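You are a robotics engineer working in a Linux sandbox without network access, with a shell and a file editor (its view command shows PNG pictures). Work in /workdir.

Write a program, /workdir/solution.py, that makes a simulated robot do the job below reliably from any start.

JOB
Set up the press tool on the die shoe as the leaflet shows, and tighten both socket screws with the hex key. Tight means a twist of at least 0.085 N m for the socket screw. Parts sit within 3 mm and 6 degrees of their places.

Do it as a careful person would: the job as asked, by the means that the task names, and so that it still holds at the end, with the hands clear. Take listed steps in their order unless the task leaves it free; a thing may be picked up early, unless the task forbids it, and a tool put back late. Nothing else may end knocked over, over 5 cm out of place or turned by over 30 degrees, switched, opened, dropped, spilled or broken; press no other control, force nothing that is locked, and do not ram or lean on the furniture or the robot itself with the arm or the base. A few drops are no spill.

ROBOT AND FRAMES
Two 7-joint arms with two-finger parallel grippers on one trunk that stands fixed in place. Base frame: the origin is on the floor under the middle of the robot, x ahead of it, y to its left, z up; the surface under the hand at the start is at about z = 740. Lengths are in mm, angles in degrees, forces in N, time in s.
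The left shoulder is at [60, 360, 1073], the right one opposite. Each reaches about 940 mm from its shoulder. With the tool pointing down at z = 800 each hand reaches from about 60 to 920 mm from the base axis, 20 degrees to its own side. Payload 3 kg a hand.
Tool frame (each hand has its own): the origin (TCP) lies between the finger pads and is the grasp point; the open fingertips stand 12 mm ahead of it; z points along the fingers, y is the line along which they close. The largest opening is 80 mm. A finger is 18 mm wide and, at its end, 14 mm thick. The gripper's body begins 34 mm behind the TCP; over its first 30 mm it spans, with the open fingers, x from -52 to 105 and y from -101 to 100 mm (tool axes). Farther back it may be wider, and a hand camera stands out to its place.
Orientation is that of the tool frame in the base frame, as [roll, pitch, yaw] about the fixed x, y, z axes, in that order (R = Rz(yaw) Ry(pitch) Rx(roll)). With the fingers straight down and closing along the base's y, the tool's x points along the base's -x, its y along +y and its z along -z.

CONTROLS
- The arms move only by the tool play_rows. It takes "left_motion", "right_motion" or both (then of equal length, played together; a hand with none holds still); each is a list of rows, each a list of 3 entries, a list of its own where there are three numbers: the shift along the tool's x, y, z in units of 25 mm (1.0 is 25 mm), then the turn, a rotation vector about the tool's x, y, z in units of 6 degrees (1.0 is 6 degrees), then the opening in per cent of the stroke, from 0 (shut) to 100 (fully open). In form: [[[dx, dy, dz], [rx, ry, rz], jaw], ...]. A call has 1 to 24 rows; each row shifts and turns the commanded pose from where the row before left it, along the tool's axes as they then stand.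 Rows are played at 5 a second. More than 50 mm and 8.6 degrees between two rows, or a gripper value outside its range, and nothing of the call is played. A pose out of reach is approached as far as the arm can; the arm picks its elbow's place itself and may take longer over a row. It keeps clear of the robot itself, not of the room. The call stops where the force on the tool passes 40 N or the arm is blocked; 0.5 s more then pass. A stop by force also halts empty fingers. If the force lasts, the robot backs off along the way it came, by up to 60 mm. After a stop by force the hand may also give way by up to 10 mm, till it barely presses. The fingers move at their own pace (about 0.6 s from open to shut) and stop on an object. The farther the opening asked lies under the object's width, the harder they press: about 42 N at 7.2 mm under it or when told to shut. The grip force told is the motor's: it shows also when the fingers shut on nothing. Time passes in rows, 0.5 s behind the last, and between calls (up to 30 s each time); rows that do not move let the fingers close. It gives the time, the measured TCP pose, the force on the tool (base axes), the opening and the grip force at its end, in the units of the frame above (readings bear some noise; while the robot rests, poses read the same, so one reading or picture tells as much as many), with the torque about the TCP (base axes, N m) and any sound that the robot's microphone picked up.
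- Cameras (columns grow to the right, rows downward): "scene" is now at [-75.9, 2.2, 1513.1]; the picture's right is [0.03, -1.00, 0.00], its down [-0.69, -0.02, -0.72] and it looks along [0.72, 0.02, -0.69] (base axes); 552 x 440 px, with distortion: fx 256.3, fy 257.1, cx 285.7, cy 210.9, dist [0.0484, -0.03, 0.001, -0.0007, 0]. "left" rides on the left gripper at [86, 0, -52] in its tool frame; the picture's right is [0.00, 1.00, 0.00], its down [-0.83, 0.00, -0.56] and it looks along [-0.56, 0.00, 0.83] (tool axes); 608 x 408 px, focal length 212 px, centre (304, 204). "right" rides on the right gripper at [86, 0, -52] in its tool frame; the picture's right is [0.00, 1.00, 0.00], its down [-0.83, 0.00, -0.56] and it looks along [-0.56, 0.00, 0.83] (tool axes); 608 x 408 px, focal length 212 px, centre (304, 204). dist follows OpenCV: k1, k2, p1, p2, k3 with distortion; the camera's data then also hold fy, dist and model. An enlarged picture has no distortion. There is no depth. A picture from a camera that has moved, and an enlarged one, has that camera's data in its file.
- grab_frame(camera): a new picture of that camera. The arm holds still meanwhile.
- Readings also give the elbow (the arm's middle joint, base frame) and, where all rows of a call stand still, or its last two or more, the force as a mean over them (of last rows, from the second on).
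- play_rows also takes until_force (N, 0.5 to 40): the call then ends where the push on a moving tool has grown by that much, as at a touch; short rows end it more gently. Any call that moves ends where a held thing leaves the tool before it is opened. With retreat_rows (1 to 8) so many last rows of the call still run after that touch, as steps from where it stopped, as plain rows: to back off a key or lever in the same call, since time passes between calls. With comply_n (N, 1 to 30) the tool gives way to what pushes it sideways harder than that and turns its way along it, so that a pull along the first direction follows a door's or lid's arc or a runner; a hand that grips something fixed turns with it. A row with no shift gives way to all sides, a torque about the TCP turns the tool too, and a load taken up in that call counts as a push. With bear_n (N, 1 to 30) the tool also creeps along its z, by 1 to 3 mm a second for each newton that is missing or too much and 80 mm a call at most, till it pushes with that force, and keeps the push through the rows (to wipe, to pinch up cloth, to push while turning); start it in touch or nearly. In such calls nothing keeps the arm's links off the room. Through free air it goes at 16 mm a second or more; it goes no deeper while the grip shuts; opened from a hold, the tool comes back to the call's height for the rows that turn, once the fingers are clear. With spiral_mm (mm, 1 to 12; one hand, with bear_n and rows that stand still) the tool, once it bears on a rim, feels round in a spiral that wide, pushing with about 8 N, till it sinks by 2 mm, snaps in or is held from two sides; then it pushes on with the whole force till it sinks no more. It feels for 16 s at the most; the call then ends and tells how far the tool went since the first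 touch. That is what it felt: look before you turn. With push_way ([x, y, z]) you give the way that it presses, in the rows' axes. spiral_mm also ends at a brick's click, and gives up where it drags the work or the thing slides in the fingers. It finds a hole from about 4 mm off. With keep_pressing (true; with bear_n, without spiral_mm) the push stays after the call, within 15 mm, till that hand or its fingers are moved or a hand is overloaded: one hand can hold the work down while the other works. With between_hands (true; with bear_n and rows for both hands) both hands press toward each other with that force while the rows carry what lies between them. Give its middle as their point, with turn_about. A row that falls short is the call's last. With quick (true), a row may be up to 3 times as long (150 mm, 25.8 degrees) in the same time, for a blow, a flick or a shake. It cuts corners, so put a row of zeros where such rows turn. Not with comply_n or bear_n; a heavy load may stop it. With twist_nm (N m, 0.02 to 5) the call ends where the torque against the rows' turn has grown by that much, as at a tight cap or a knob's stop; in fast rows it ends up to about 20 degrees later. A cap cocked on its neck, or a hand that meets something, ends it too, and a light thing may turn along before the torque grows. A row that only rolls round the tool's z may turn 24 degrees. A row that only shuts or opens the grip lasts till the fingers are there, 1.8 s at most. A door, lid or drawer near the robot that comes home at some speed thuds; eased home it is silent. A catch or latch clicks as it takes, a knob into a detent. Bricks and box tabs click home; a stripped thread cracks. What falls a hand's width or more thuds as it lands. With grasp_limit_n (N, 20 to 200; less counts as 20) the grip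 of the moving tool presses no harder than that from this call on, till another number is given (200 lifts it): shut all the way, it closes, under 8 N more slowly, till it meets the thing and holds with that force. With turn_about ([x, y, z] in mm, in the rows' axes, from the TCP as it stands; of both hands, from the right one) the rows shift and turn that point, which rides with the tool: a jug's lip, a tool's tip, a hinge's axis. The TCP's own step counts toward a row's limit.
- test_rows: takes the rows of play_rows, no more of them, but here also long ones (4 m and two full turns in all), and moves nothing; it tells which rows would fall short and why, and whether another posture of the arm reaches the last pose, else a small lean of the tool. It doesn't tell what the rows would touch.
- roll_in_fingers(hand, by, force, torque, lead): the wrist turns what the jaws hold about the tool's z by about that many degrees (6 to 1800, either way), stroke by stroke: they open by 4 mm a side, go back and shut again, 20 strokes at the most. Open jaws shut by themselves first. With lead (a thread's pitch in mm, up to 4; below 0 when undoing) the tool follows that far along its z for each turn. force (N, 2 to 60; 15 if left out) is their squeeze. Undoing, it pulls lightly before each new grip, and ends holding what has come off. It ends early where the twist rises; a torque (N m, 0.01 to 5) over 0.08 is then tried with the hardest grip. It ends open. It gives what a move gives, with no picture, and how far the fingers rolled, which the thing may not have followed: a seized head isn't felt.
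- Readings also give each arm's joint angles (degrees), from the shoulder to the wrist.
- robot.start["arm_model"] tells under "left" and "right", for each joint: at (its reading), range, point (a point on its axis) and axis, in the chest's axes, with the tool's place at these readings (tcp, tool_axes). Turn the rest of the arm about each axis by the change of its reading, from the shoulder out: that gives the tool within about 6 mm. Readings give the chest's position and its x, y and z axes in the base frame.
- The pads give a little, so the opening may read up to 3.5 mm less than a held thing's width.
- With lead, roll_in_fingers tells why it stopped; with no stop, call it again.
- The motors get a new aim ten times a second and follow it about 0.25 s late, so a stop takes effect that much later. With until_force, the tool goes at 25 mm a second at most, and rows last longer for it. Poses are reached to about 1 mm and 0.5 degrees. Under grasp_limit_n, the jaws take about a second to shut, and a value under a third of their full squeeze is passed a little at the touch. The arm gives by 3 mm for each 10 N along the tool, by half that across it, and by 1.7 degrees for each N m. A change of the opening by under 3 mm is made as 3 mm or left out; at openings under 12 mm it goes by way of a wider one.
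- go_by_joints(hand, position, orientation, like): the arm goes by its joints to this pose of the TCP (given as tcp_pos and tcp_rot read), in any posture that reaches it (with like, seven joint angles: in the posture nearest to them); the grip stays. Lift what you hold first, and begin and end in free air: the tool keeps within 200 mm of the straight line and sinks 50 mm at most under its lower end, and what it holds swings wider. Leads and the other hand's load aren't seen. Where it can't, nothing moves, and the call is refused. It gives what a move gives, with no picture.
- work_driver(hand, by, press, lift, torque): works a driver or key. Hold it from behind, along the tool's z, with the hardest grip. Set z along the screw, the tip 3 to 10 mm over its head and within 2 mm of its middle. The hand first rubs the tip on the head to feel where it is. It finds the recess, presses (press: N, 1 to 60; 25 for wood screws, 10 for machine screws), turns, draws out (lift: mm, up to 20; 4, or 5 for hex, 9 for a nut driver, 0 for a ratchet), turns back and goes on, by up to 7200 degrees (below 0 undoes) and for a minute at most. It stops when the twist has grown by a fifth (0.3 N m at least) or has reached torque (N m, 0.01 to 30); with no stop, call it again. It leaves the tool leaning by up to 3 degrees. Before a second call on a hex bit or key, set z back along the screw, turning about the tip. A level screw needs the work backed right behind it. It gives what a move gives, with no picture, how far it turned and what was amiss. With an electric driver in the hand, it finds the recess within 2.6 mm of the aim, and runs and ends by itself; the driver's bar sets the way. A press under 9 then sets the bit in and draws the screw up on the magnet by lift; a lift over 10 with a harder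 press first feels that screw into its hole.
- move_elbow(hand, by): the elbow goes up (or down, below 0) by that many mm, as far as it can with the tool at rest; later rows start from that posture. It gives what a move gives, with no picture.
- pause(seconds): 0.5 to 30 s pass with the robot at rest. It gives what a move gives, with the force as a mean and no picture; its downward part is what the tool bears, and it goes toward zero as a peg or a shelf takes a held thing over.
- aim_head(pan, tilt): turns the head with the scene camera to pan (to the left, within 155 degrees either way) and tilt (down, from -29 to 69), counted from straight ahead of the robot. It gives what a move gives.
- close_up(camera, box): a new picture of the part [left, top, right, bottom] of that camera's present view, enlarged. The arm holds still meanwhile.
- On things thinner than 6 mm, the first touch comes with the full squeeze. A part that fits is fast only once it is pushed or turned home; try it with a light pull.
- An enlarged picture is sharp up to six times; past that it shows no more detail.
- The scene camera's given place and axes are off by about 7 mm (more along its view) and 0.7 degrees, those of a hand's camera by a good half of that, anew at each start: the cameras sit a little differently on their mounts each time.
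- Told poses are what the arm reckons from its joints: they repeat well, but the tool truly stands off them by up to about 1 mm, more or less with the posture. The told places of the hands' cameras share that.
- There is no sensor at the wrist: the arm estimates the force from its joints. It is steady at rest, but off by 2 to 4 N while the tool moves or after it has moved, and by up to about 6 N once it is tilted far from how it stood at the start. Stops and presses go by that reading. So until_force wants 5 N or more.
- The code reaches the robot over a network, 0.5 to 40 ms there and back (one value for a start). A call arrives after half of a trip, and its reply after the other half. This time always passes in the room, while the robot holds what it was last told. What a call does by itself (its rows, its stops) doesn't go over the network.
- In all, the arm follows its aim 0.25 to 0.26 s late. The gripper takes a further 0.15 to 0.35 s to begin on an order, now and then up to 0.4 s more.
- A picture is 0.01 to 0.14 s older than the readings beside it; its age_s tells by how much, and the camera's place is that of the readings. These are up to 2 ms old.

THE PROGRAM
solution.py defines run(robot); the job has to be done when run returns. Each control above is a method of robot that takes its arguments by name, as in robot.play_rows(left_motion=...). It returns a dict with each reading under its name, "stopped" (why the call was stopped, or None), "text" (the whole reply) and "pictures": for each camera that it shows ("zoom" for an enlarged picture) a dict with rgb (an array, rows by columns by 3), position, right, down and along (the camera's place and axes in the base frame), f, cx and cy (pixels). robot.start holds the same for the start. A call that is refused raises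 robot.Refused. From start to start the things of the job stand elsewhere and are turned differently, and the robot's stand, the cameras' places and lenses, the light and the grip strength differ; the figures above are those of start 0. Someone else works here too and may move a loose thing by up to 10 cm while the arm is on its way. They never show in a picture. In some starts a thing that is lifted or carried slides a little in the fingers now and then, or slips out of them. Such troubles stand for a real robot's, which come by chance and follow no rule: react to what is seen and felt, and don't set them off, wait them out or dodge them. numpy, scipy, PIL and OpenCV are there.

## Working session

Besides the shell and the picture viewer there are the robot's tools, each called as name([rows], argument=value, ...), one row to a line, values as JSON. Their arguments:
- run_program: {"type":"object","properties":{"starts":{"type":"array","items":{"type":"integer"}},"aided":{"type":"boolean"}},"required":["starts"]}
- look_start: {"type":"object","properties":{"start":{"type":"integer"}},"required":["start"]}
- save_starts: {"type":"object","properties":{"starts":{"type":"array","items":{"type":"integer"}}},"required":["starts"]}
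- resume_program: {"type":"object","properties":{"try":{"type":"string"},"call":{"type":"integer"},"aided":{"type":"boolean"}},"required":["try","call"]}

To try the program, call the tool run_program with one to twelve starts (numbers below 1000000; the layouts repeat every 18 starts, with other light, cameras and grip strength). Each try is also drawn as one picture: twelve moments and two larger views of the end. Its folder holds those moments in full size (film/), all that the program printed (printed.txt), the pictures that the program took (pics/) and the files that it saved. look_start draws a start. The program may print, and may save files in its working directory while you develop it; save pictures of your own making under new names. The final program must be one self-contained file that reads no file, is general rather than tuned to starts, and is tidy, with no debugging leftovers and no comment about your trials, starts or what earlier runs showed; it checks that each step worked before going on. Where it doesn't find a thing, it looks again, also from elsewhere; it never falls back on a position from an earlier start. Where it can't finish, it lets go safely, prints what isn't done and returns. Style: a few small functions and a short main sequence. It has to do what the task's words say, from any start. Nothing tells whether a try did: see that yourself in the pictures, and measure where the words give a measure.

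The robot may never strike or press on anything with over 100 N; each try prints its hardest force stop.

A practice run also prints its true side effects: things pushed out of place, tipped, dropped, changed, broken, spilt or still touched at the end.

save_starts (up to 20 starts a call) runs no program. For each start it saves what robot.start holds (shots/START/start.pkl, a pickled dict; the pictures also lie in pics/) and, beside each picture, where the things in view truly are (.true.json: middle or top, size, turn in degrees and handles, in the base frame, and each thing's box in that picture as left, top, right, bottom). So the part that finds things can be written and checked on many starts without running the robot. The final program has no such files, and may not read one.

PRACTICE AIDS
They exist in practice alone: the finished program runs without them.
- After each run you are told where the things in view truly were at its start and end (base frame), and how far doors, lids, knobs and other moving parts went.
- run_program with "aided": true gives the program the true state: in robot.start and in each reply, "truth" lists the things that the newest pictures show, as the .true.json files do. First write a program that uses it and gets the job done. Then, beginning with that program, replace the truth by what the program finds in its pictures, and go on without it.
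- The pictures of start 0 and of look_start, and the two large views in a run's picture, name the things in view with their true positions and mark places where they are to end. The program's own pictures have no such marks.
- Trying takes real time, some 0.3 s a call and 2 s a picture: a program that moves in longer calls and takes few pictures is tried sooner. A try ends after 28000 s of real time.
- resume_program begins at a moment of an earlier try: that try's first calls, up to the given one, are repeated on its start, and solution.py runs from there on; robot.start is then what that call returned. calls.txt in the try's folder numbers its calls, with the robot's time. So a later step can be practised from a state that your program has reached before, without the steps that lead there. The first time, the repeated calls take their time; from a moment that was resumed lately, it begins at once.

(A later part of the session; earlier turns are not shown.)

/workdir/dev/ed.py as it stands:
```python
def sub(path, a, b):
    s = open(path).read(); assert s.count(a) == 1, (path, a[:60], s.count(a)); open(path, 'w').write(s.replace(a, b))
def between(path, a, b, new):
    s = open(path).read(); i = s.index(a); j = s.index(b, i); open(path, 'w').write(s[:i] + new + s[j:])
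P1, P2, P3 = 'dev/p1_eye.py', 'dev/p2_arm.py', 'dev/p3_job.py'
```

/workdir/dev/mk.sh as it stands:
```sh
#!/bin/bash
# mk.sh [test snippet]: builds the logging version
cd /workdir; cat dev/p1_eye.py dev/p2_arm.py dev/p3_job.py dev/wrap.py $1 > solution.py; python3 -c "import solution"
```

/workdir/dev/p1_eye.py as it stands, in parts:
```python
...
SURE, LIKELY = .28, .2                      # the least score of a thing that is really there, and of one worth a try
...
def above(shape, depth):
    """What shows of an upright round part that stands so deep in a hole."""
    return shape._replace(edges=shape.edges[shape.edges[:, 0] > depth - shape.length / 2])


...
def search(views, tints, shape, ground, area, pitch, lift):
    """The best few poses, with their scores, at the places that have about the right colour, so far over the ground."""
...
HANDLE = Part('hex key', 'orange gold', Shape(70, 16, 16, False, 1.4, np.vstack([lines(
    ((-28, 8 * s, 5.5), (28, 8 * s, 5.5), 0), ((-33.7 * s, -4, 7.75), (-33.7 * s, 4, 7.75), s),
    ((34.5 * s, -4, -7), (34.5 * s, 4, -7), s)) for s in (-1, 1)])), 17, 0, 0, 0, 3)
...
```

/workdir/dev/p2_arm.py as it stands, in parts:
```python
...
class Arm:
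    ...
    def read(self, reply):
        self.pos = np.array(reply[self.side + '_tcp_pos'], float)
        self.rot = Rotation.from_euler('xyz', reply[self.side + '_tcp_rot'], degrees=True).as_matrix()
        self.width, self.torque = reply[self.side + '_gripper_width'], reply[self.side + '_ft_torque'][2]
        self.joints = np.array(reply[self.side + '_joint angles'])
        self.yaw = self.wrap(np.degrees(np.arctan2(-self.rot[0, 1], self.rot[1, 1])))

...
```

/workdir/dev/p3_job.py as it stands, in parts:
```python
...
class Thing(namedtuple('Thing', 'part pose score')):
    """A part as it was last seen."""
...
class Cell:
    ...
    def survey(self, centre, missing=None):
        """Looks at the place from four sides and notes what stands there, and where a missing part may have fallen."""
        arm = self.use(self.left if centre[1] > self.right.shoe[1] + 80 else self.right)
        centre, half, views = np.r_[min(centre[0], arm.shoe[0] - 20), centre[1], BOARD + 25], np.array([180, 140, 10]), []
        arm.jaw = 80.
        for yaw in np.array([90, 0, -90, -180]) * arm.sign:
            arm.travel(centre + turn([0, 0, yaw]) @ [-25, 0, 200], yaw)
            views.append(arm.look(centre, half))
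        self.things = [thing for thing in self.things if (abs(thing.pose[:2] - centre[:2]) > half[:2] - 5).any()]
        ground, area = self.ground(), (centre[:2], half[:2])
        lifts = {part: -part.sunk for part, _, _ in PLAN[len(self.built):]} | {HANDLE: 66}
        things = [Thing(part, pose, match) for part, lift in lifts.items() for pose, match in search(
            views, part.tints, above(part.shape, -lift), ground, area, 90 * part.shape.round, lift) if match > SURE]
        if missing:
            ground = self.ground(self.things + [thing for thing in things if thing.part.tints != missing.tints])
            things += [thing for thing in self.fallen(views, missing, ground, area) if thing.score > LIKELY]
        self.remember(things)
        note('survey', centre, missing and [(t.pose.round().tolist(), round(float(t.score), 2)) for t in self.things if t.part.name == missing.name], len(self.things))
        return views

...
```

run_program(starts=[100,101,102,103,104,105,106,107,108,109,110,111], aided=true)

```text
start 100: the program ran to its end; ended at 138 s after 59 calls; force stops 0; side effects: none; picture: runs/047_start100/film.png
truly, at the start (base frame, mm): large die button middle [524.0, -400.0, 778.0], turned 59.0 degrees; large punch middle [561.0, -358.0, 771.0], turned -90.0 degrees; small die button middle [712.0, -248.0, 778.0], turned -3.0 degrees; small punch middle [561.0, -248.0, 771.0], turned -90.0 degrees; small die button middle [506.0, -319.0, 778.0], turned 137.0 degrees; small punch middle [561.0, -303.0, 771.0], turned -90.0 degrees; guide pillar middle [717.0, -303.0, 800.0], turned -90.0 degrees; gauge pin middle [483.0, -413.0, 764.0], turned -90.0 degrees; die spring middle [519.0, -259.0, 781.0], turned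 -168.0 degrees; guide pillar middle [717.0, -358.0, 800.0], turned -90.0 degrees; gauge pin middle [561.0, -413.0, 764.0], turned -90.0 degrees; die spring middle [675.0, -287.0, 781.0], turned -80.0 degrees; stripper plate middle [603.0, 160.0, 764.0], turned -90.0 degrees; punch plate middle [518.0, 160.0, 767.0], turned -90.0 degrees; shank plate middle [688.0, 160.0, 778.0], turned -90.0 degrees; socket screw middle [639.0, -358.0, 766.0], turned -90.0 degrees
truly, at the end (base frame, mm): large die button middle [524.0, -400.0, 778.0], turned 59.0 degrees; large punch middle [561.0, -358.0, 771.0], turned -90.0 degrees; small die button middle [712.0, -248.0, 778.0], turned -3.0 degrees; small punch middle [561.0, -248.0, 771.0], turned -90.0 degrees; small die button middle [506.0, -319.0, 778.0], turned 137.0 degrees; small punch middle [561.0, -303.0, 771.0], turned -90.0 degrees; guide pillar middle [717.0, -303.0, 800.0], turned -90.0 degrees; gauge pin middle [483.0, -413.0, 764.0], turned -90.0 degrees; die spring middle [519.0, -259.0, 781.0], turned -168.0 degrees; guide pillar middle [717.0, -358.0, 800.0], turned -90.0 degrees; gauge pin middle [561.0, -413.0, 764.0], turned -90.0 degrees; die spring middle [675.0, -287.0, 781.0], turned -80.0 degrees; stripper plate middle [603.0, 160.0, 764.0], turned -90.0 degrees; punch plate middle [518.0, 160.0, 767.0], turned -90.0 degrees; shank plate middle [688.0, 160.0, 778.0], turned -90.0 degrees; socket screw middle [639.0, -358.0, 766.0], turned -90.0 degrees
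n 18 low [(0.38, 'small punch'), (0.41, 'large punch'), (0.42, 'small punch')] false [(0.62, 'hex key'), (0.48, 'socket screw')] median [135. 113.  87.]
END 59 137.5 {'play_rows': 66, 'close_up': 17} 188

start 101: the program ran to its end; ended at 138 s after 59 calls; force stops 0; side effects: none; picture: runs/047_start101/film.png
truly, at the start (base frame, mm): large die button middle [605.0, -240.0, 778.0], turned -67.0 degrees; large punch middle [661.0, -258.0, 771.0], turned -90.0 degrees; small die button middle [589.0, -177.0, 778.0], turned -39.0 degrees; small punch middle [661.0, -148.0, 771.0], turned -90.0 degrees; small die button middle [631.0, -151.0, 778.0], turned -91.0 degrees; small punch middle [661.0, -203.0, 771.0], turned -90.0 degrees; guide pillar middle [817.0, -203.0, 800.0], turned -90.0 degrees; gauge pin middle [583.0, -313.0, 764.0], turned -90.0 degrees; die spring middle [716.0, -199.0, 781.0], turned 152.0 degrees; guide pillar middle [817.0, -258.0, 800.0], turned -90.0 degrees; gauge pin middle [661.0, -313.0, 764.0], turned -90.0 degrees; die spring middle [775.0, -174.0, 781.0], turned -14.0 degrees; stripper plate middle [703.0, 260.0, 764.0], turned -90.0 degrees; punch plate middle [618.0, 260.0, 767.0], turned -90.0 degrees; shank plate middle [788.0, 260.0, 778.0], turned -90.0 degrees; socket screw middle [739.0, -258.0, 766.0], turned -90.0 degrees
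truly, at the end (base frame, mm): large die button middle [605.0, -240.0, 778.0], turned -67.0 degrees; large punch middle [661.0, -258.0, 771.0], turned -90.0 degrees; small die button middle [589.0, -177.0, 778.0], turned -39.0 degrees; small punch middle [661.0, -148.0, 771.0], turned -90.0 degrees; small die button middle [631.0, -151.0, 778.0], turned -91.0 degrees; small punch middle [661.0, -203.0, 771.0], turned -90.0 degrees; guide pillar middle [817.0, -203.0, 800.0], turned -90.0 degrees; gauge pin middle [583.0, -313.0, 764.0], turned -90.0 degrees; die spring middle [716.0, -199.0, 781.0], turned 152.0 degrees; guide pillar middle [817.0, -258.0, 800.0], turned -90.0 degrees; gauge pin middle [661.0, -313.0, 764.0], turned -90.0 degrees; die spring middle [775.0, -174.0, 781.0], turned -14.0 degrees; stripper plate middle [703.0, 260.0, 764.0], turned -90.0 degrees; punch plate middle [618.0, 260.0, 767.0], turned -90.0 degrees; shank plate middle [788.0, 260.0, 778.0], turned -90.0 degrees; socket screw middle [739.0, -258.0, 766.0], turned -90.0 degrees
n 19 low [(0.34, 'hex key'), (0.41, 'small punch'), (0.42, 'large punch')] false [(0.64, 'hex key'), (0.51, 'gauge pin'), (0.34, 'hex key')] median [134. 120.  99.]
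END 59 137.7 {'play_rows': 69, 'close_up': 17} 217

start 102: the program ran to its end; ended at 141 s after 62 calls; force stops 0; side effects: none; picture: runs/047_start102/film.png
truly, at the start (base frame, mm): large die button middle [652.0, -233.0, 778.0], turned 47.0 degrees; large punch middle [611.0, -208.0, 771.0], turned -90.0 degrees; small die button middle [571.0, -110.0, 778.0], turned 145.0 degrees; small punch middle [611.0, -98.0, 771.0], turned -90.0 degrees; small die button middle [651.0, -120.0, 778.0], turned -86.0 degrees; small punch middle [611.0, -153.0, 771.0], turned -90.0 degrees; guide pillar middle [767.0, -153.0, 800.0], turned -90.0 degrees; gauge pin middle [533.0, -263.0, 764.0], turned -90.0 degrees; die spring middle [711.0, -119.0, 781.0], turned -146.0 degrees; guide pillar middle [767.0, -208.0, 800.0], turned -90.0 degrees; gauge pin middle [611.0, -263.0, 764.0], turned -90.0 degrees; die spring middle [650.0, -160.0, 781.0], turned -83.0 degrees; stripper plate middle [653.0, 310.0, 764.0], turned -90.0 degrees; punch plate middle [568.0, 310.0, 767.0], turned -90.0 degrees; shank plate middle [738.0, 310.0, 778.0], turned -90.0 degrees; socket screw middle [689.0, -208.0, 766.0], turned -90.0 degrees
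truly, at the end (base frame, mm): large die button middle [652.0, -233.0, 778.0], turned 47.0 degrees; large punch middle [611.0, -208.0, 771.0], turned -90.0 degrees; small die button middle [571.0, -110.0, 778.0], turned 145.0 degrees; small punch middle [611.0, -98.0, 771.0], turned -90.0 degrees; small die button middle [651.0, -120.0, 778.0], turned -86.0 degrees; small punch middle [611.0, -153.0, 771.0], turned -90.0 degrees; guide pillar middle [767.0, -153.0, 800.0], turned -90.0 degrees; gauge pin middle [533.0, -263.0, 764.0], turned -90.0 degrees; die spring middle [711.0, -119.0, 781.0], turned -146.0 degrees; guide pillar middle [767.0, -208.0, 800.0], turned -90.0 degrees; gauge pin middle [611.0, -263.0, 764.0], turned -90.0 degrees; die spring middle [650.0, -160.0, 781.0], turned -83.0 degrees; stripper plate middle [653.0, 310.0, 764.0], turned -90.0 degrees; punch plate middle [568.0, 310.0, 767.0], turned -90.0 degrees; shank plate middle [738.0, 310.0, 778.0], turned -90.0 degrees; socket screw middle [689.0, -208.0, 766.0], turned -90.0 degrees
n 19 low [(0.31, 'hex key'), (0.41, 'small punch'), (0.43, 'large punch')] false [(0.68, 'hex key'), (0.49, 'gauge pin'), (0.31, 'hex key')] median [137. 118.  95.]
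END 62 141.3 {'play_rows': 71, 'close_up': 16} 212

start 103: the program ran to its end; ended at 143 s after 60 calls; force stops 0; side effects: none; picture: runs/047_start103/film.png
truly, at the start (base frame, mm): large die button middle [650.0, -184.0, 778.0], turned 171.0 degrees; large punch middle [611.0, -258.0, 771.0], turned -90.0 degrees; small die button middle [532.0, -188.0, 778.0], turned -92.0 degrees; small punch middle [611.0, -148.0, 771.0], turned -90.0 degrees; small die button middle [699.0, -160.0, 778.0], turned -25.0 degrees; small punch middle [611.0, -203.0, 771.0], turned -90.0 degrees; guide pillar middle [767.0, -203.0, 800.0], turned -90.0 degrees; gauge pin middle [533.0, -313.0, 764.0], turned -90.0 degrees; die spring middle [743.0, -154.0, 781.0], turned 96.0 degrees; guide pillar middle [767.0, -258.0, 800.0], turned -90.0 degrees; gauge pin middle [611.0, -313.0, 764.0], turned -90.0 degrees; die spring middle [573.0, -198.0, 781.0], turned -55.0 degrees; stripper plate middle [653.0, 260.0, 764.0], turned -90.0 degrees; punch plate middle [568.0, 260.0, 767.0], turned -90.0 degrees; shank plate middle [738.0, 260.0, 778.0], turned -90.0 degrees; socket screw middle [689.0, -258.0, 766.0], turned -90.0 degrees
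truly, at the end (base frame, mm): large die button middle [650.0, -184.0, 778.0], turned 171.0 degrees; large punch middle [611.0, -258.0, 771.0], turned -90.0 degrees; small die button middle [532.0, -188.0, 778.0], turned -92.0 degrees; small punch middle [611.0, -148.0, 771.0], turned -90.0 degrees; small die button middle [699.0, -160.0, 778.0], turned -25.0 degrees; small punch middle [611.0, -203.0, 771.0], turned -90.0 degrees; guide pillar middle [767.0, -203.0, 800.0], turned -90.0 degrees; gauge pin middle [533.0, -313.0, 764.0], turned -90.0 degrees; die spring middle [743.0, -154.0, 781.0], turned 96.0 degrees; guide pillar middle [767.0, -258.0, 800.0], turned -90.0 degrees; gauge pin middle [611.0, -313.0, 764.0], turned -90.0 degrees; die spring middle [573.0, -198.0, 781.0], turned -55.0 degrees; stripper plate middle [653.0, 260.0, 764.0], turned -90.0 degrees; punch plate middle [568.0, 260.0, 767.0], turned -90.0 degrees; shank plate middle [738.0, 260.0, 778.0], turned -90.0 degrees; socket screw middle [689.0, -258.0, 766.0], turned -90.0 degrees
n 20 low [(0.28, 'hex key'), (0.32, 'hex key'), (0.36, 'small punch')] false [(0.64, 'hex key'), (0.47, 'socket screw'), (0.32, 'hex key'), (0.28, 'hex key')] median [123. 108.  82.]
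END 60 143.2 {'play_rows': 73, 'close_up': 17} 218

start 104: the program ran to its end; ended at 139 s after 60 calls; force stops 0; side effects: none; picture: runs/047_start104/film.png
truly, at the start (base frame, mm): large die button middle [698.0, -183.0, 778.0], turned -83.0 degrees; large punch middle [611.0, -258.0, 771.0], turned -90.0 degrees; small die button middle [578.0, -181.0, 778.0], turned 58.0 degrees; small punch middle [611.0, -148.0, 771.0], turned -90.0 degrees; small die button middle [642.0, -315.0, 778.0], turned -161.0 degrees; small punch middle [611.0, -203.0, 771.0], turned -90.0 degrees; guide pillar middle [767.0, -203.0, 800.0], turned -90.0 degrees; gauge pin middle [533.0, -313.0, 764.0], turned -90.0 degrees; die spring middle [731.0, -273.0, 781.0], turned -105.0 degrees; guide pillar middle [767.0, -258.0, 800.0], turned -90.0 degrees; gauge pin middle [611.0, -313.0, 764.0], turned -90.0 degrees; die spring middle [577.0, -307.0, 781.0], turned -51.0 degrees; stripper plate middle [653.0, 260.0, 764.0], turned -90.0 degrees; punch plate middle [568.0, 260.0, 767.0], turned -90.0 degrees; shank plate middle [738.0, 260.0, 778.0], turned -90.0 degrees; socket screw middle [689.0, -258.0, 766.0], turned -90.0 degrees
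truly, at the end (base frame, mm): large die button middle [698.0, -183.0, 778.0], turned -83.0 degrees; large punch middle [611.0, -258.0, 771.0], turned -90.0 degrees; small die button middle [578.0, -181.0, 778.0], turned 58.0 degrees; small punch middle [611.0, -148.0, 771.0], turned -90.0 degrees; small die button middle [642.0, -315.0, 778.0], turned -161.0 degrees; small punch middle [611.0, -203.0, 771.0], turned -90.0 degrees; guide pillar middle [767.0, -203.0, 800.0], turned -90.0 degrees; gauge pin middle [533.0, -313.0, 764.0], turned -90.0 degrees; die spring middle [731.0, -273.0, 781.0], turned -105.0 degrees; guide pillar middle [767.0, -258.0, 800.0], turned -90.0 degrees; gauge pin middle [611.0, -313.0, 764.0], turned -90.0 degrees; die spring middle [577.0, -307.0, 781.0], turned -51.0 degrees; stripper plate middle [653.0, 260.0, 764.0], turned -90.0 degrees; punch plate middle [568.0, 260.0, 767.0], turned -90.0 degrees; shank plate middle [738.0, 260.0, 778.0], turned -90.0 degrees; socket screw middle [689.0, -258.0, 766.0], turned -90.0 degrees
n 18 low [(0.33, 'small punch'), (0.41, 'large punch'), (0.41, 'small punch')] false [(0.62, 'hex key'), (0.47, 'socket screw')] median [124. 111.  86.]
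END 60 138.7 {'play_rows': 71, 'close_up': 20} 213

start 105: the program ran to its end; ended at 136 s after 57 calls; force stops 0; side effects: none; picture: runs/047_start105/film.png
truly, at the start (base frame, mm): large die button middle [649.0, -261.0, 778.0], turned -114.0 degrees; large punch middle [561.0, -358.0, 771.0], turned -90.0 degrees; small die button middle [706.0, -255.0, 778.0], turned -177.0 degrees; small punch middle [561.0, -248.0, 771.0], turned -90.0 degrees; small die button middle [518.0, -295.0, 778.0], turned -148.0 degrees; small punch middle [561.0, -303.0, 771.0], turned -90.0 degrees; guide pillar middle [717.0, -303.0, 800.0], turned -90.0 degrees; gauge pin middle [483.0, -413.0, 764.0], turned -90.0 degrees; die spring middle [505.0, -250.0, 781.0], turned 14.0 degrees; guide pillar middle [717.0, -358.0, 800.0], turned -90.0 degrees; gauge pin middle [561.0, -413.0, 764.0], turned -90.0 degrees; die spring middle [510.0, -374.0, 781.0], turned 137.0 degrees; stripper plate middle [603.0, 160.0, 764.0], turned -90.0 degrees; punch plate middle [518.0, 160.0, 767.0], turned -90.0 degrees; shank plate middle [688.0, 160.0, 778.0], turned -90.0 degrees; socket screw middle [639.0, -358.0, 766.0], turned -90.0 degrees
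truly, at the end (base frame, mm): large die button middle [649.0, -261.0, 778.0], turned -114.0 degrees; large punch middle [561.0, -358.0, 771.0], turned -90.0 degrees; small die button middle [706.0, -255.0, 778.0], turned -177.0 degrees; small punch middle [561.0, -248.0, 771.0], turned -90.0 degrees; small die button middle [518.0, -295.0, 778.0], turned -148.0 degrees; small punch middle [561.0, -303.0, 771.0], turned -90.0 degrees; guide pillar middle [717.0, -303.0, 800.0], turned -90.0 degrees; gauge pin middle [483.0, -413.0, 764.0], turned -90.0 degrees; die spring middle [505.0, -250.0, 781.0], turned 14.0 degrees; guide pillar middle [717.0, -358.0, 800.0], turned -90.0 degrees; gauge pin middle [561.0, -413.0, 764.0], turned -90.0 degrees; die spring middle [510.0, -374.0, 781.0], turned 137.0 degrees; stripper plate middle [603.0, 160.0, 764.0], turned -90.0 degrees; punch plate middle [518.0, 160.0, 767.0], turned -90.0 degrees; shank plate middle [688.0, 160.0, 778.0], turned -90.0 degrees; socket screw middle [639.0, -358.0, 766.0], turned -90.0 degrees
n 19 low [(0.29, 'hex key'), (0.36, 'small punch'), (0.38, 'small punch')] false [(0.61, 'hex key'), (0.45, 'gauge pin'), (0.29, 'hex key')] median [124. 109.  84.]
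END 57 135.8 {'play_rows': 69, 'close_up': 17} 213

start 106: the program ran to its end; ended at 140 s after 59 calls; force stops 0; side effects: none; picture: runs/047_start106/film.png
truly, at the start (base frame, mm): large die button middle [574.0, -180.0, 778.0], turned -83.0 degrees; large punch middle [611.0, -258.0, 771.0], turned -90.0 degrees; small die button middle [576.0, -298.0, 778.0], turned 109.0 degrees; small punch middle [611.0, -148.0, 771.0], turned -90.0 degrees; small die button middle [649.0, -213.0, 778.0], turned -66.0 degrees; small punch middle [611.0, -203.0, 771.0], turned -90.0 degrees; guide pillar middle [767.0, -203.0, 800.0], turned -90.0 degrees; gauge pin middle [533.0, -313.0, 764.0], turned -90.0 degrees; die spring middle [551.0, -250.0, 781.0], turned -153.0 degrees; guide pillar middle [767.0, -258.0, 800.0], turned -90.0 degrees; gauge pin middle [611.0, -313.0, 764.0], turned -90.0 degrees; die spring middle [700.0, -193.0, 781.0], turned 120.0 degrees; stripper plate middle [653.0, 260.0, 764.0], turned -90.0 degrees; punch plate middle [570.0, 260.0, 767.0], turned -89.0 degrees; shank plate middle [738.0, 260.0, 778.0], turned -90.0 degrees; socket screw middle [689.0, -258.0, 766.0], turned -90.0 degrees
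truly, at the end (base frame, mm): large die button middle [574.0, -180.0, 778.0], turned -83.0 degrees; large punch middle [611.0, -258.0, 771.0], turned -90.0 degrees; small die button middle [576.0, -298.0, 778.0], turned 109.0 degrees; small punch middle [611.0, -148.0, 771.0], turned -90.0 degrees; small die button middle [649.0, -213.0, 778.0], turned -66.0 degrees; small punch middle [611.0, -203.0, 771.0], turned -90.0 degrees; guide pillar middle [767.0, -203.0, 800.0], turned -90.0 degrees; gauge pin middle [533.0, -313.0, 764.0], turned -90.0 degrees; die spring middle [551.0, -250.0, 781.0], turned -153.0 degrees; guide pillar middle [767.0, -258.0, 800.0], turned -90.0 degrees; gauge pin middle [611.0, -313.0, 764.0], turned -90.0 degrees; die spring middle [700.0, -193.0, 781.0], turned 120.0 degrees; stripper plate middle [653.0, 260.0, 764.0], turned -90.0 degrees; punch plate middle [570.0, 260.0, 767.0], turned -89.0 degrees; shank plate middle [738.0, 260.0, 778.0], turned -90.0 degrees; socket screw middle [689.0, -258.0, 766.0], turned -90.0 degrees
n 18 low [(0.4, 'small punch'), (0.42, 'large punch'), (0.43, 'small punch')] false [(0.62, 'hex key'), (0.48, 'socket screw')] median [175. 154. 125.]
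END 59 139.8 {'play_rows': 72, 'close_up': 18} 218

start 107: the program ran to its end; ended at 137 s after 60 calls; force stops 0; side effects: none; picture: runs/047_start107/film.png
truly, at the start (base frame, mm): large die button middle [605.0, -158.0, 778.0], turned -90.0 degrees; large punch middle [661.0, -208.0, 771.0], turned -90.0 degrees; small die button middle [699.0, -193.0, 778.0], turned 134.0 degrees; small punch middle [661.0, -98.0, 771.0], turned -90.0 degrees; small die button middle [763.0, -179.0, 778.0], turned -3.0 degrees; small punch middle [661.0, -153.0, 771.0], turned -90.0 degrees; guide pillar middle [817.0, -153.0, 800.0], turned -90.0 degrees; gauge pin middle [583.0, -263.0, 764.0], turned -90.0 degrees; die spring middle [792.0, -93.0, 781.0], turned 9.0 degrees; guide pillar middle [817.0, -208.0, 800.0], turned -90.0 degrees; gauge pin middle [661.0, -263.0, 764.0], turned -90.0 degrees; die spring middle [616.0, -111.0, 781.0], turned -175.0 degrees; stripper plate middle [703.0, 310.0, 764.0], turned -90.0 degrees; punch plate middle [618.0, 310.0, 767.0], turned -90.0 degrees; shank plate middle [788.0, 310.0, 778.0], turned -90.0 degrees; socket screw middle [739.0, -208.0, 766.0], turned -90.0 degrees
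truly, at the end (base frame, mm): large die button middle [605.0, -158.0, 778.0], turned -90.0 degrees; large punch middle [661.0, -208.0, 771.0], turned -90.0 degrees; small die button middle [699.0, -193.0, 778.0], turned 134.0 degrees; small punch middle [661.0, -98.0, 771.0], turned -90.0 degrees; small die button middle [763.0, -179.0, 778.0], turned -3.0 degrees; small punch middle [661.0, -153.0, 771.0], turned -90.0 degrees; guide pillar middle [817.0, -153.0, 800.0], turned -90.0 degrees; gauge pin middle [583.0, -263.0, 764.0], turned -90.0 degrees; die spring middle [792.0, -93.0, 781.0], turned 9.0 degrees; guide pillar middle [817.0, -208.0, 800.0], turned -90.0 degrees; gauge pin middle [661.0, -263.0, 764.0], turned -90.0 degrees; die spring middle [616.0, -111.0, 781.0], turned -175.0 degrees; stripper plate middle [703.0, 310.0, 764.0], turned -90.0 degrees; punch plate middle [618.0, 310.0, 767.0], turned -90.0 degrees; shank plate middle [788.0, 310.0, 778.0], turned -90.0 degrees; socket screw middle [739.0, -208.0, 766.0], turned -90.0 degrees
n 18 low [(0.33, 'small punch'), (0.38, 'small punch'), (0.43, 'large punch')] false [(0.68, 'hex key'), (0.48, 'socket screw')] median [122. 100.  72.]
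END 60 137.2 {'play_rows': 70, 'close_up': 16} 208

start 108: the program ran to its end; ended at 141 s after 61 calls; force stops 0; side effects: none; picture: runs/047_start108/film.png
truly, at the start (base frame, mm): large die button middle [724.0, -150.0, 778.0], turned 85.0 degrees; large punch middle [611.0, -208.0, 771.0], turned -90.0 degrees; small die button middle [526.0, -164.0, 778.0], turned -114.0 degrees; small punch middle [611.0, -98.0, 771.0], turned -90.0 degrees; small die button middle [565.0, -189.0, 778.0], turned -142.0 degrees; small punch middle [611.0, -153.0, 771.0], turned -90.0 degrees; guide pillar middle [767.0, -153.0, 800.0], turned -90.0 degrees; gauge pin middle [533.0, -263.0, 764.0], turned -90.0 degrees; die spring middle [722.0, -85.0, 781.0], turned -91.0 degrees; guide pillar middle [767.0, -208.0, 800.0], turned -90.0 degrees; gauge pin middle [611.0, -263.0, 764.0], turned -90.0 degrees; die spring middle [659.0, -125.0, 781.0], turned -60.0 degrees; stripper plate middle [653.0, 310.0, 764.0], turned -90.0 degrees; punch plate middle [568.0, 310.0, 767.0], turned -90.0 degrees; shank plate middle [738.0, 310.0, 778.0], turned -90.0 degrees; socket screw middle [689.0, -208.0, 766.0], turned -90.0 degrees
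truly, at the end (base frame, mm): large die button middle [724.0, -150.0, 778.0], turned 85.0 degrees; large punch middle [611.0, -208.0, 771.0], turned -90.0 degrees; small die button middle [526.0, -164.0, 778.0], turned -114.0 degrees; small punch middle [611.0, -98.0, 771.0], turned -90.0 degrees; small die button middle [565.0, -189.0, 778.0], turned -142.0 degrees; small punch middle [611.0, -153.0, 771.0], turned -90.0 degrees; guide pillar middle [767.0, -153.0, 800.0], turned -90.0 degrees; gauge pin middle [533.0, -263.0, 764.0], turned -90.0 degrees; die spring middle [722.0, -85.0, 781.0], turned -91.0 degrees; guide pillar middle [767.0, -208.0, 800.0], turned -90.0 degrees; gauge pin middle [611.0, -263.0, 764.0], turned -90.0 degrees; die spring middle [659.0, -125.0, 781.0], turned -60.0 degrees; stripper plate middle [653.0, 310.0, 764.0], turned -90.0 degrees; punch plate middle [568.0, 310.0, 767.0], turned -90.0 degrees; shank plate middle [738.0, 310.0, 778.0], turned -90.0 degrees; socket screw middle [689.0, -208.0, 766.0], turned -90.0 degrees
n 19 low [(0.31, 'hex key'), (0.39, 'small punch'), (0.4, 'large punch')] false [(0.61, 'hex key'), (0.44, 'gauge pin'), (0.31, 'hex key')] median [100.  83.  61.]
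END 61 140.7 {'play_rows': 72, 'close_up': 17} 225

start 109: the program ran to its end; ended at 138 s after 59 calls; force stops 0; side effects: none; picture: runs/047_start109/film.png
truly, at the start (base frame, mm): large die button middle [703.0, -201.0, 778.0], turned -107.0 degrees; large punch middle [611.0, -258.0, 771.0], turned -90.0 degrees; small die button middle [659.0, -207.0, 778.0], turned 1.0 degrees; small punch middle [611.0, -148.0, 771.0], turned -90.0 degrees; small die button middle [519.0, -241.0, 778.0], turned -94.0 degrees; small punch middle [611.0, -203.0, 771.0], turned -90.0 degrees; guide pillar middle [767.0, -203.0, 800.0], turned -90.0 degrees; gauge pin middle [533.0, -313.0, 764.0], turned -90.0 degrees; die spring middle [543.0, -191.0, 781.0], turned -88.0 degrees; guide pillar middle [767.0, -258.0, 800.0], turned -90.0 degrees; gauge pin middle [611.0, -313.0, 764.0], turned -90.0 degrees; die spring middle [651.0, -282.0, 781.0], turned 3.0 degrees; stripper plate middle [653.0, 260.0, 764.0], turned -90.0 degrees; punch plate middle [568.0, 260.0, 767.0], turned -90.0 degrees; shank plate middle [738.0, 260.0, 778.0], turned -90.0 degrees; socket screw middle [689.0, -258.0, 766.0], turned -90.0 degrees
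truly, at the end (base frame, mm): large die button middle [703.0, -201.0, 778.0], turned -107.0 degrees; large punch middle [611.0, -258.0, 771.0], turned -90.0 degrees; small die button middle [659.0, -207.0, 778.0], turned 1.0 degrees; small punch middle [611.0, -148.0, 771.0], turned -90.0 degrees; small die button middle [519.0, -241.0, 778.0], turned -94.0 degrees; small punch middle [611.0, -203.0, 771.0], turned -90.0 degrees; guide pillar middle [767.0, -203.0, 800.0], turned -90.0 degrees; gauge pin middle [533.0, -313.0, 764.0], turned -90.0 degrees; die spring middle [543.0, -191.0, 781.0], turned -88.0 degrees; guide pillar middle [767.0, -258.0, 800.0], turned -90.0 degrees; gauge pin middle [611.0, -313.0, 764.0], turned -90.0 degrees; die spring middle [651.0, -282.0, 781.0], turned 3.0 degrees; stripper plate middle [653.0, 260.0, 764.0], turned -90.0 degrees; punch plate middle [568.0, 260.0, 767.0], turned -90.0 degrees; shank plate middle [738.0, 260.0, 778.0], turned -90.0 degrees; socket screw middle [689.0, -258.0, 766.0], turned -90.0 degrees
n 18 low [(0.4, 'small punch'), (0.4, 'small punch'), (0.42, 'large punch')] false [(0.62, 'hex key'), (0.52, 'socket screw')] median [101.  96.  73.]
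END 59 137.9 {'play_rows': 68, 'close_up': 18} 199

start 110: the program ran to its end; ended at 138 s after 61 calls; force stops 0; side effects: none; picture: runs/047_start110/film.png
truly, at the start (base frame, mm): large die button middle [597.0, -157.0, 778.0], turned -66.0 degrees; large punch middle [661.0, -258.0, 771.0], turned -90.0 degrees; small die button middle [702.0, -276.0, 778.0], turned -172.0 degrees; small punch middle [661.0, -148.0, 771.0], turned -90.0 degrees; small die button middle [589.0, -236.0, 778.0], turned 174.0 degrees; small punch middle [661.0, -203.0, 771.0], turned -90.0 degrees; guide pillar middle [817.0, -203.0, 800.0], turned -90.0 degrees; gauge pin middle [583.0, -313.0, 764.0], turned -90.0 degrees; die spring middle [697.0, -157.0, 781.0], turned -97.0 degrees; guide pillar middle [817.0, -258.0, 800.0], turned -90.0 degrees; gauge pin middle [661.0, -313.0, 764.0], turned -90.0 degrees; die spring middle [702.0, -229.0, 781.0], turned 21.0 degrees; stripper plate middle [703.0, 260.0, 764.0], turned -90.0 degrees; punch plate middle [618.0, 260.0, 767.0], turned -90.0 degrees; shank plate middle [788.0, 260.0, 778.0], turned -90.0 degrees; socket screw middle [739.0, -258.0, 766.0], turned -90.0 degrees
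truly, at the end (base frame, mm): large die button middle [597.0, -157.0, 778.0], turned -66.0 degrees; large punch middle [661.0, -258.0, 771.0], turned -90.0 degrees; small die button middle [702.0, -276.0, 778.0], turned -172.0 degrees; small punch middle [661.0, -148.0, 771.0], turned -90.0 degrees; small die button middle [589.0, -236.0, 778.0], turned 174.0 degrees; small punch middle [661.0, -203.0, 771.0], turned -90.0 degrees; guide pillar middle [817.0, -203.0, 800.0], turned -90.0 degrees; gauge pin middle [583.0, -313.0, 764.0], turned -90.0 degrees; die spring middle [697.0, -157.0, 781.0], turned -97.0 degrees; guide pillar middle [817.0, -258.0, 800.0], turned -90.0 degrees; gauge pin middle [661.0, -313.0, 764.0], turned -90.0 degrees; die spring middle [702.0, -229.0, 781.0], turned 21.0 degrees; stripper plate middle [703.0, 260.0, 764.0], turned -90.0 degrees; punch plate middle [618.0, 260.0, 767.0], turned -90.0 degrees; shank plate middle [788.0, 260.0, 778.0], turned -90.0 degrees; socket screw middle [739.0, -258.0, 766.0], turned -90.0 degrees
n 19 low [(0.28, 'hex key'), (0.35, 'small punch'), (0.35, 'small punch')] false [(0.54, 'hex key'), (0.4, 'gauge pin'), (0.28, 'hex key')] median [114.  98.  71.]
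END 61 138.4 {'play_rows': 70, 'close_up': 17} 204

start 111: the program ran to its end; ended at 140 s after 58 calls; force stops 0; side effects: none; picture: runs/047_start111/film.png
truly, at the start (base frame, mm): large die button middle [622.0, -315.0, 778.0], turned -25.0 degrees; large punch middle [661.0, -308.0, 771.0], turned -90.0 degrees; small die button middle [728.0, -195.0, 778.0], turned -3.0 degrees; small punch middle [661.0, -198.0, 771.0], turned -90.0 degrees; small die button middle [767.0, -230.0, 778.0], turned -115.0 degrees; small punch middle [661.0, -253.0, 771.0], turned -90.0 degrees; guide pillar middle [817.0, -253.0, 800.0], turned -90.0 degrees; gauge pin middle [583.0, -363.0, 764.0], turned -90.0 degrees; die spring middle [706.0, -268.0, 781.0], turned 18.0 degrees; guide pillar middle [817.0, -308.0, 800.0], turned -90.0 degrees; gauge pin middle [661.0, -363.0, 764.0], turned -90.0 degrees; die spring middle [778.0, -290.0, 781.0], turned -177.0 degrees; stripper plate middle [703.0, 210.0, 764.0], turned -90.0 degrees; punch plate middle [618.0, 210.0, 767.0], turned -90.0 degrees; shank plate middle [788.0, 210.0, 778.0], turned -90.0 degrees; t-handle hex key middle [817.0, -363.0, 796.0], turned 0.0 degrees
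truly, at the end (base frame, mm): large die button middle [622.0, -315.0, 778.0], turned -25.0 degrees; large punch middle [661.0, -308.0, 771.0], turned -90.0 degrees; small die button middle [728.0, -195.0, 778.0], turned -3.0 degrees; small punch middle [661.0, -198.0, 771.0], turned -90.0 degrees; small die button middle [767.0, -230.0, 778.0], turned -115.0 degrees; small punch middle [661.0, -253.0, 771.0], turned -90.0 degrees; guide pillar middle [817.0, -253.0, 800.0], turned -90.0 degrees; gauge pin middle [583.0, -363.0, 764.0], turned -90.0 degrees; die spring middle [706.0, -268.0, 781.0], turned 18.0 degrees; guide pillar middle [817.0, -308.0, 800.0], turned -90.0 degrees; gauge pin middle [661.0, -363.0, 764.0], turned -90.0 degrees; die spring middle [778.0, -290.0, 781.0], turned -177.0 degrees; stripper plate middle [703.0, 210.0, 764.0], turned -90.0 degrees; punch plate middle [618.0, 210.0, 767.0], turned -90.0 degrees; shank plate middle [788.0, 210.0, 778.0], turned -90.0 degrees; socket screw middle [739.0, -308.0, 766.0], turned -90.0 degrees
n 18 low [(0.38, 'small punch'), (0.39, 'small punch'), (0.41, 'large punch')] false [(0.63, 'hex key'), (0.43, 'socket screw')] median [126. 107.  81.]
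END 58 140.2 {'play_rows': 70, 'close_up': 17} 207
```

```bash
cd /workdir; cat > /tmp/edit6.py <<'EOF'
exec(open('dev/ed.py').read())
sub(P3, '''        things = [Thing(part, pose, match) for part, lift in lifts.items() for pose, match in search(
            views, part.tints, above(part.shape, -lift), ground, area, 90 * part.shape.round, lift) if match > SURE]
''', '''        least = {missing: LIKELY, HANDLE: 1.5 * SURE}
        things = [Thing(part, pose, match) for part, lift in lifts.items() for pose, match in search(
            views, part.tints, above(part.shape, -lift), ground, area, 90 * part.shape.round, lift) if match > least.get(part, SURE)]
''')
EOF
python3 /tmp/edit6.py; dev/mk.sh dev/t0.py; tail -3 dev/t0.py; mkdir -p dev/bak/c9; cp dev/p?_*.py dev/bak/c9
```

```text
            if step[0] in (PILLAR, SPRING, PUNCH_PLATE, SHANK_PLATE, SCREW): raise
            c.built.append(Thing(step[0], np.array([0, 0, 0, 0, 90.]), 0))
SEED = 0
```

run_program(starts=[107,108,110,111], aided=true)

```text
start 107: the program ran to its end; ended at 1609 s after 897 calls; force stops 1, the hardest at 40 N; side effects: none; picture: runs/048_start107/film.png
truly, at the start (base frame, mm): large die button middle [605.0, -158.0, 778.0], turned -90.0 degrees; large punch middle [661.0, -208.0, 771.0], turned -90.0 degrees; small die button middle [699.0, -193.0, 778.0], turned 134.0 degrees; small punch middle [661.0, -98.0, 771.0], turned -90.0 degrees; small die button middle [763.0, -179.0, 778.0], turned -3.0 degrees; small punch middle [661.0, -153.0, 771.0], turned -90.0 degrees; guide pillar middle [817.0, -153.0, 800.0], turned -90.0 degrees; gauge pin middle [583.0, -263.0, 764.0], turned -90.0 degrees; die spring middle [792.0, -93.0, 781.0],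 turned 9.0 degrees; guide pillar middle [817.0, -208.0, 800.0], turned -90.0 degrees; gauge pin middle [661.0, -263.0, 764.0], turned -90.0 degrees; die spring middle [616.0, -111.0, 781.0], turned -175.0 degrees; stripper plate middle [703.0, 310.0, 764.0], turned -90.0 degrees; punch plate middle [618.0, 310.0, 767.0], turned -90.0 degrees; shank plate middle [788.0, 310.0, 778.0], turned -90.0 degrees; socket screw middle [739.0, -208.0, 766.0], turned -90.0 degrees
truly, at the end (base frame, mm): large die button middle [738.0, 70.0, 766.0], turned -90.0 degrees; large punch middle [738.0, 72.0, 806.0], turned -89.0 degrees; small die button middle [738.0, 44.0, 766.0], turned -165.0 degrees; small punch middle [738.0, 46.0, 806.0], turned -89.0 degrees; small die button middle [738.0, 96.0, 766.0], turned -79.0 degrees; small punch middle [739.0, 97.0, 806.0], turned -91.0 degrees; guide pillar middle [738.0, 13.0, 800.0], turned -84.0 degrees; gauge pin middle [778.0, 25.0, 773.0], turned -1.0 degrees; die spring middle [738.0, 13.0, 798.0], turned 39.0 degrees; guide pillar middle [738.0, 129.0, 800.0], turned -79.0 degrees; gauge pin middle [778.0, 115.0, 773.0], turned -84.0 degrees; die spring middle [738.0, 129.0, 798.0], turned 179.0 degrees; stripper plate middle [738.0, 71.0, 780.0], turned -90.0 degrees; punch plate middle [738.0, 72.0, 818.0], turned -90.0 degrees; shank plate middle [738.0, 72.0, 848.0], turned -90.0 degrees; socket screw middle [738.0, 114.0, 838.0], turned 62.0 degrees
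Not finished, the socket screw is not in sight. Not fitted: ['socket screw', 'socket screw']; screws not tight.
END 897 1609.0 {'play_rows': 1814, 'close_up': 141, 'go_by_joints': 2} 2091

start 108: the program ran to its end; ended at 3378 s after 1476 calls; force stops 1, the hardest at 40 N; side effects: none; picture: runs/048_start108/film.png
truly, at the start (base frame, mm): large die button middle [724.0, -150.0, 778.0], turned 85.0 degrees; large punch middle [611.0, -208.0, 771.0], turned -90.0 degrees; small die button middle [526.0, -164.0, 778.0], turned -114.0 degrees; small punch middle [611.0, -98.0, 771.0], turned -90.0 degrees; small die button middle [565.0, -189.0, 778.0], turned -142.0 degrees; small punch middle [611.0, -153.0, 771.0], turned -90.0 degrees; guide pillar middle [767.0, -153.0, 800.0], turned -90.0 degrees; gauge pin middle [533.0, -263.0, 764.0], turned -90.0 degrees; die spring middle [722.0, -85.0, 781.0], turned -91.0 degrees; guide pillar middle [767.0, -208.0, 800.0], turned -90.0 degrees; gauge pin middle [611.0, -263.0, 764.0], turned -90.0 degrees; die spring middle [659.0, -125.0, 781.0], turned -60.0 degrees; stripper plate middle [653.0, 310.0, 764.0], turned -90.0 degrees; punch plate middle [568.0, 310.0, 767.0], turned -90.0 degrees; shank plate middle [738.0, 310.0, 778.0], turned -90.0 degrees; socket screw middle [689.0, -208.0, 766.0], turned -90.0 degrees
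truly, at the end (base frame, mm): large die button middle [688.0, 70.0, 766.0], turned 18.0 degrees; large punch middle [688.0, 71.0, 806.0], turned -79.0 degrees; small die button middle [688.0, 44.0, 766.0], turned -122.0 degrees; small punch middle [687.0, 45.0, 806.0], turned -84.0 degrees; small die button middle [688.0, 96.0, 766.0], turned -152.0 degrees; small punch middle [689.0, 97.0, 806.0], turned -90.0 degrees; guide pillar middle [689.0, 129.0, 800.0], turned -79.0 degrees; die spring middle [687.0, 13.0, 798.0], turned -75.0 degrees; guide pillar middle [687.0, 13.0, 800.0], turned -79.0 degrees; gauge pin middle [728.0, 115.0, 773.0], turned -91.0 degrees; die spring middle [689.0, 129.0, 798.0], turned -59.0 degrees; stripper plate middle [688.0, 70.0, 780.0], turned -91.0 degrees; punch plate middle [688.0, 71.0, 818.0], turned -92.0 degrees; shank plate middle [688.0, 71.0, 848.0], turned -92.0 degrees; socket screw middle [687.0, 30.0, 830.0], turned -142.0 degrees; socket screw middle [689.0, 112.0, 830.0], turned 113.0 degrees
small die button: it slipped out of the fingers; looking again
guide pillar: it slipped out of the fingers; looking again
guide pillar: the fingers did not get the guide pillar; looking again
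guide pillar: the fingers did not get the guide pillar; looking again
guide pillar: the fingers did not get the guide pillar; looking again
guide pillar: the fingers did not get the guide pillar; looking again
guide pillar: the fingers did not get the guide pillar; looking again
guide pillar: the fingers did not get the guide pillar; looking again
large punch: the large punch does not go in; looking again
socket screw: it slipped out of the fingers; looking again
The press tool is set up and both screws are tight.
END 1476 3377.7 {'play_rows': 3026, 'close_up': 215, 'go_by_joints': 7} 4384

start 110: the program ran to its end; ended at 1108 s after 682 calls; force stops 0; side effects: none; picture: runs/048_start110/film.png
truly, at the start (base frame, mm): large die button middle [597.0, -157.0, 778.0], turned -66.0 degrees; large punch middle [661.0, -258.0, 771.0], turned -90.0 degrees; small die button middle [702.0, -276.0, 778.0], turned -172.0 degrees; small punch middle [661.0, -148.0, 771.0], turned -90.0 degrees; small die button middle [589.0, -236.0, 778.0], turned 174.0 degrees; small punch middle [661.0, -203.0, 771.0], turned -90.0 degrees; guide pillar middle [817.0, -203.0, 800.0], turned -90.0 degrees; gauge pin middle [583.0, -313.0, 764.0], turned -90.0 degrees; die spring middle [697.0, -157.0, 781.0], turned -97.0 degrees; guide pillar middle [817.0, -258.0, 800.0], turned -90.0 degrees; gauge pin middle [661.0, -313.0, 764.0], turned -90.0 degrees; die spring middle [702.0, -229.0, 781.0], turned 21.0 degrees; stripper plate middle [703.0, 260.0, 764.0], turned -90.0 degrees; punch plate middle [618.0, 260.0, 767.0], turned -90.0 degrees; shank plate middle [788.0, 260.0, 778.0], turned -90.0 degrees; socket screw middle [739.0, -258.0,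 766.0], turned -90.0 degrees
truly, at the end (base frame, mm): large die button middle [738.0, 20.0, 766.0], turned -67.0 degrees; large punch middle [738.0, 21.0, 806.0], turned -90.0 degrees; small die button middle [738.0, -5.0, 766.0], turned 173.0 degrees; small punch middle [738.0, 47.0, 806.0], turned -90.0 degrees; small punch middle [738.0, -5.0, 806.0], turned -90.0 degrees; guide pillar middle [738.0, -37.0, 800.0], turned -89.0 degrees; die spring middle [737.0, -38.0, 798.0], turned -121.0 degrees; guide pillar middle [739.0, 79.0, 800.0], turned -91.0 degrees; die spring middle [738.0, 79.0, 798.0], turned 22.0 degrees; stripper plate middle [738.0, 20.0, 780.0], turned -90.0 degrees; punch plate middle [738.0, 21.0, 818.0], turned -90.0 degrees; shank plate middle [739.0, 21.0, 848.0], turned -91.0 degrees; socket screw middle [736.0, 59.0, 854.0], turned -90.0 degrees; socket screw middle [740.0, 62.0, 838.0], turned -126.0 degrees; spindle washer middle [588.0, 460.0, 763.0], turned -90.0 degrees; spindle bush middle [588.0, 530.0, 756.0], turned -90.0 degrees
socket screw: the fingers did not get the socket screw; looking again
Not finished, the socket screw does not go home. Not fitted: ['socket screw', 'socket screw']; screws not tight.
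END 682 1108.2 {'play_rows': 1074, 'close_up': 100, 'go_by_joints': 2} 1236

start 111: the program ran to its end; ended at 1635 s after 954 calls; force stops 0; side effects: none; picture: runs/048_start111/film.png
truly, at the start (base frame, mm): large die button middle [622.0, -315.0, 778.0], turned -25.0 degrees; large punch middle [661.0, -308.0, 771.0], turned -90.0 degrees; small die button middle [728.0, -195.0, 778.0], turned -3.0 degrees; small punch middle [661.0, -198.0, 771.0], turned -90.0 degrees; small die button middle [767.0, -230.0, 778.0], turned -115.0 degrees; small punch middle [661.0, -253.0, 771.0], turned -90.0 degrees; guide pillar middle [817.0, -253.0, 800.0], turned -90.0 degrees; gauge pin middle [583.0, -363.0, 764.0], turned -90.0 degrees; die spring middle [706.0, -268.0, 781.0], turned 18.0 degrees; guide pillar middle [817.0, -308.0, 800.0], turned -90.0 degrees; gauge pin middle [661.0, -363.0, 764.0], turned -90.0 degrees; die spring middle [778.0, -290.0, 781.0], turned -177.0 degrees; stripper plate middle [703.0, 210.0, 764.0], turned -90.0 degrees; punch plate middle [618.0, 210.0, 767.0], turned -90.0 degrees; shank plate middle [788.0, 210.0, 778.0], turned -90.0 degrees; t-handle hex key middle [817.0, -363.0, 796.0], turned 0.0 degrees
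truly, at the end (base frame, mm): large die button middle [738.0, -30.0, 766.0], turned 15.0 degrees; large punch middle [738.0, -29.0, 806.0], turned -105.0 degrees; small die button middle [738.0, -4.0, 766.0], turned -4.0 degrees; small punch middle [737.0, -55.0, 806.0], turned -91.0 degrees; small punch middle [739.0, -3.0, 806.0], turned -89.0 degrees; guide pillar middle [737.0, -88.0, 800.0], turned -80.0 degrees; gauge pin middle [778.0, 15.0, 773.0], turned 180.0 degrees; die spring middle [739.0, 29.0, 798.0], turned 9.0 degrees; guide pillar middle [739.0, 29.0, 800.0], turned -84.0 degrees; gauge pin middle [778.0, -75.0, 773.0], turned -179.0 degrees; die spring middle [737.0, -88.0, 798.0], turned -160.0 degrees; stripper plate middle [738.0, -30.0, 781.0], turned -91.0 degrees; punch plate middle [738.0, -29.0, 818.0], turned -91.0 degrees; shank plate middle [737.0, -29.0, 848.0], turned -92.0 degrees; socket screw middle [737.0, -70.0, 830.0], turned -116.0 degrees; socket screw middle [739.0, 12.0, 830.0], turned 159.0 degrees
large punch: it slipped out of the fingers; looking again
socket screw: it slipped out of the fingers; looking again
socket screw: it slipped out of the fingers; looking again
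The press tool is set up and both screws are tight.
END 954 1635.5 {'play_rows': 2775, 'close_up': 114, 'go_by_joints': 1} 2968
```

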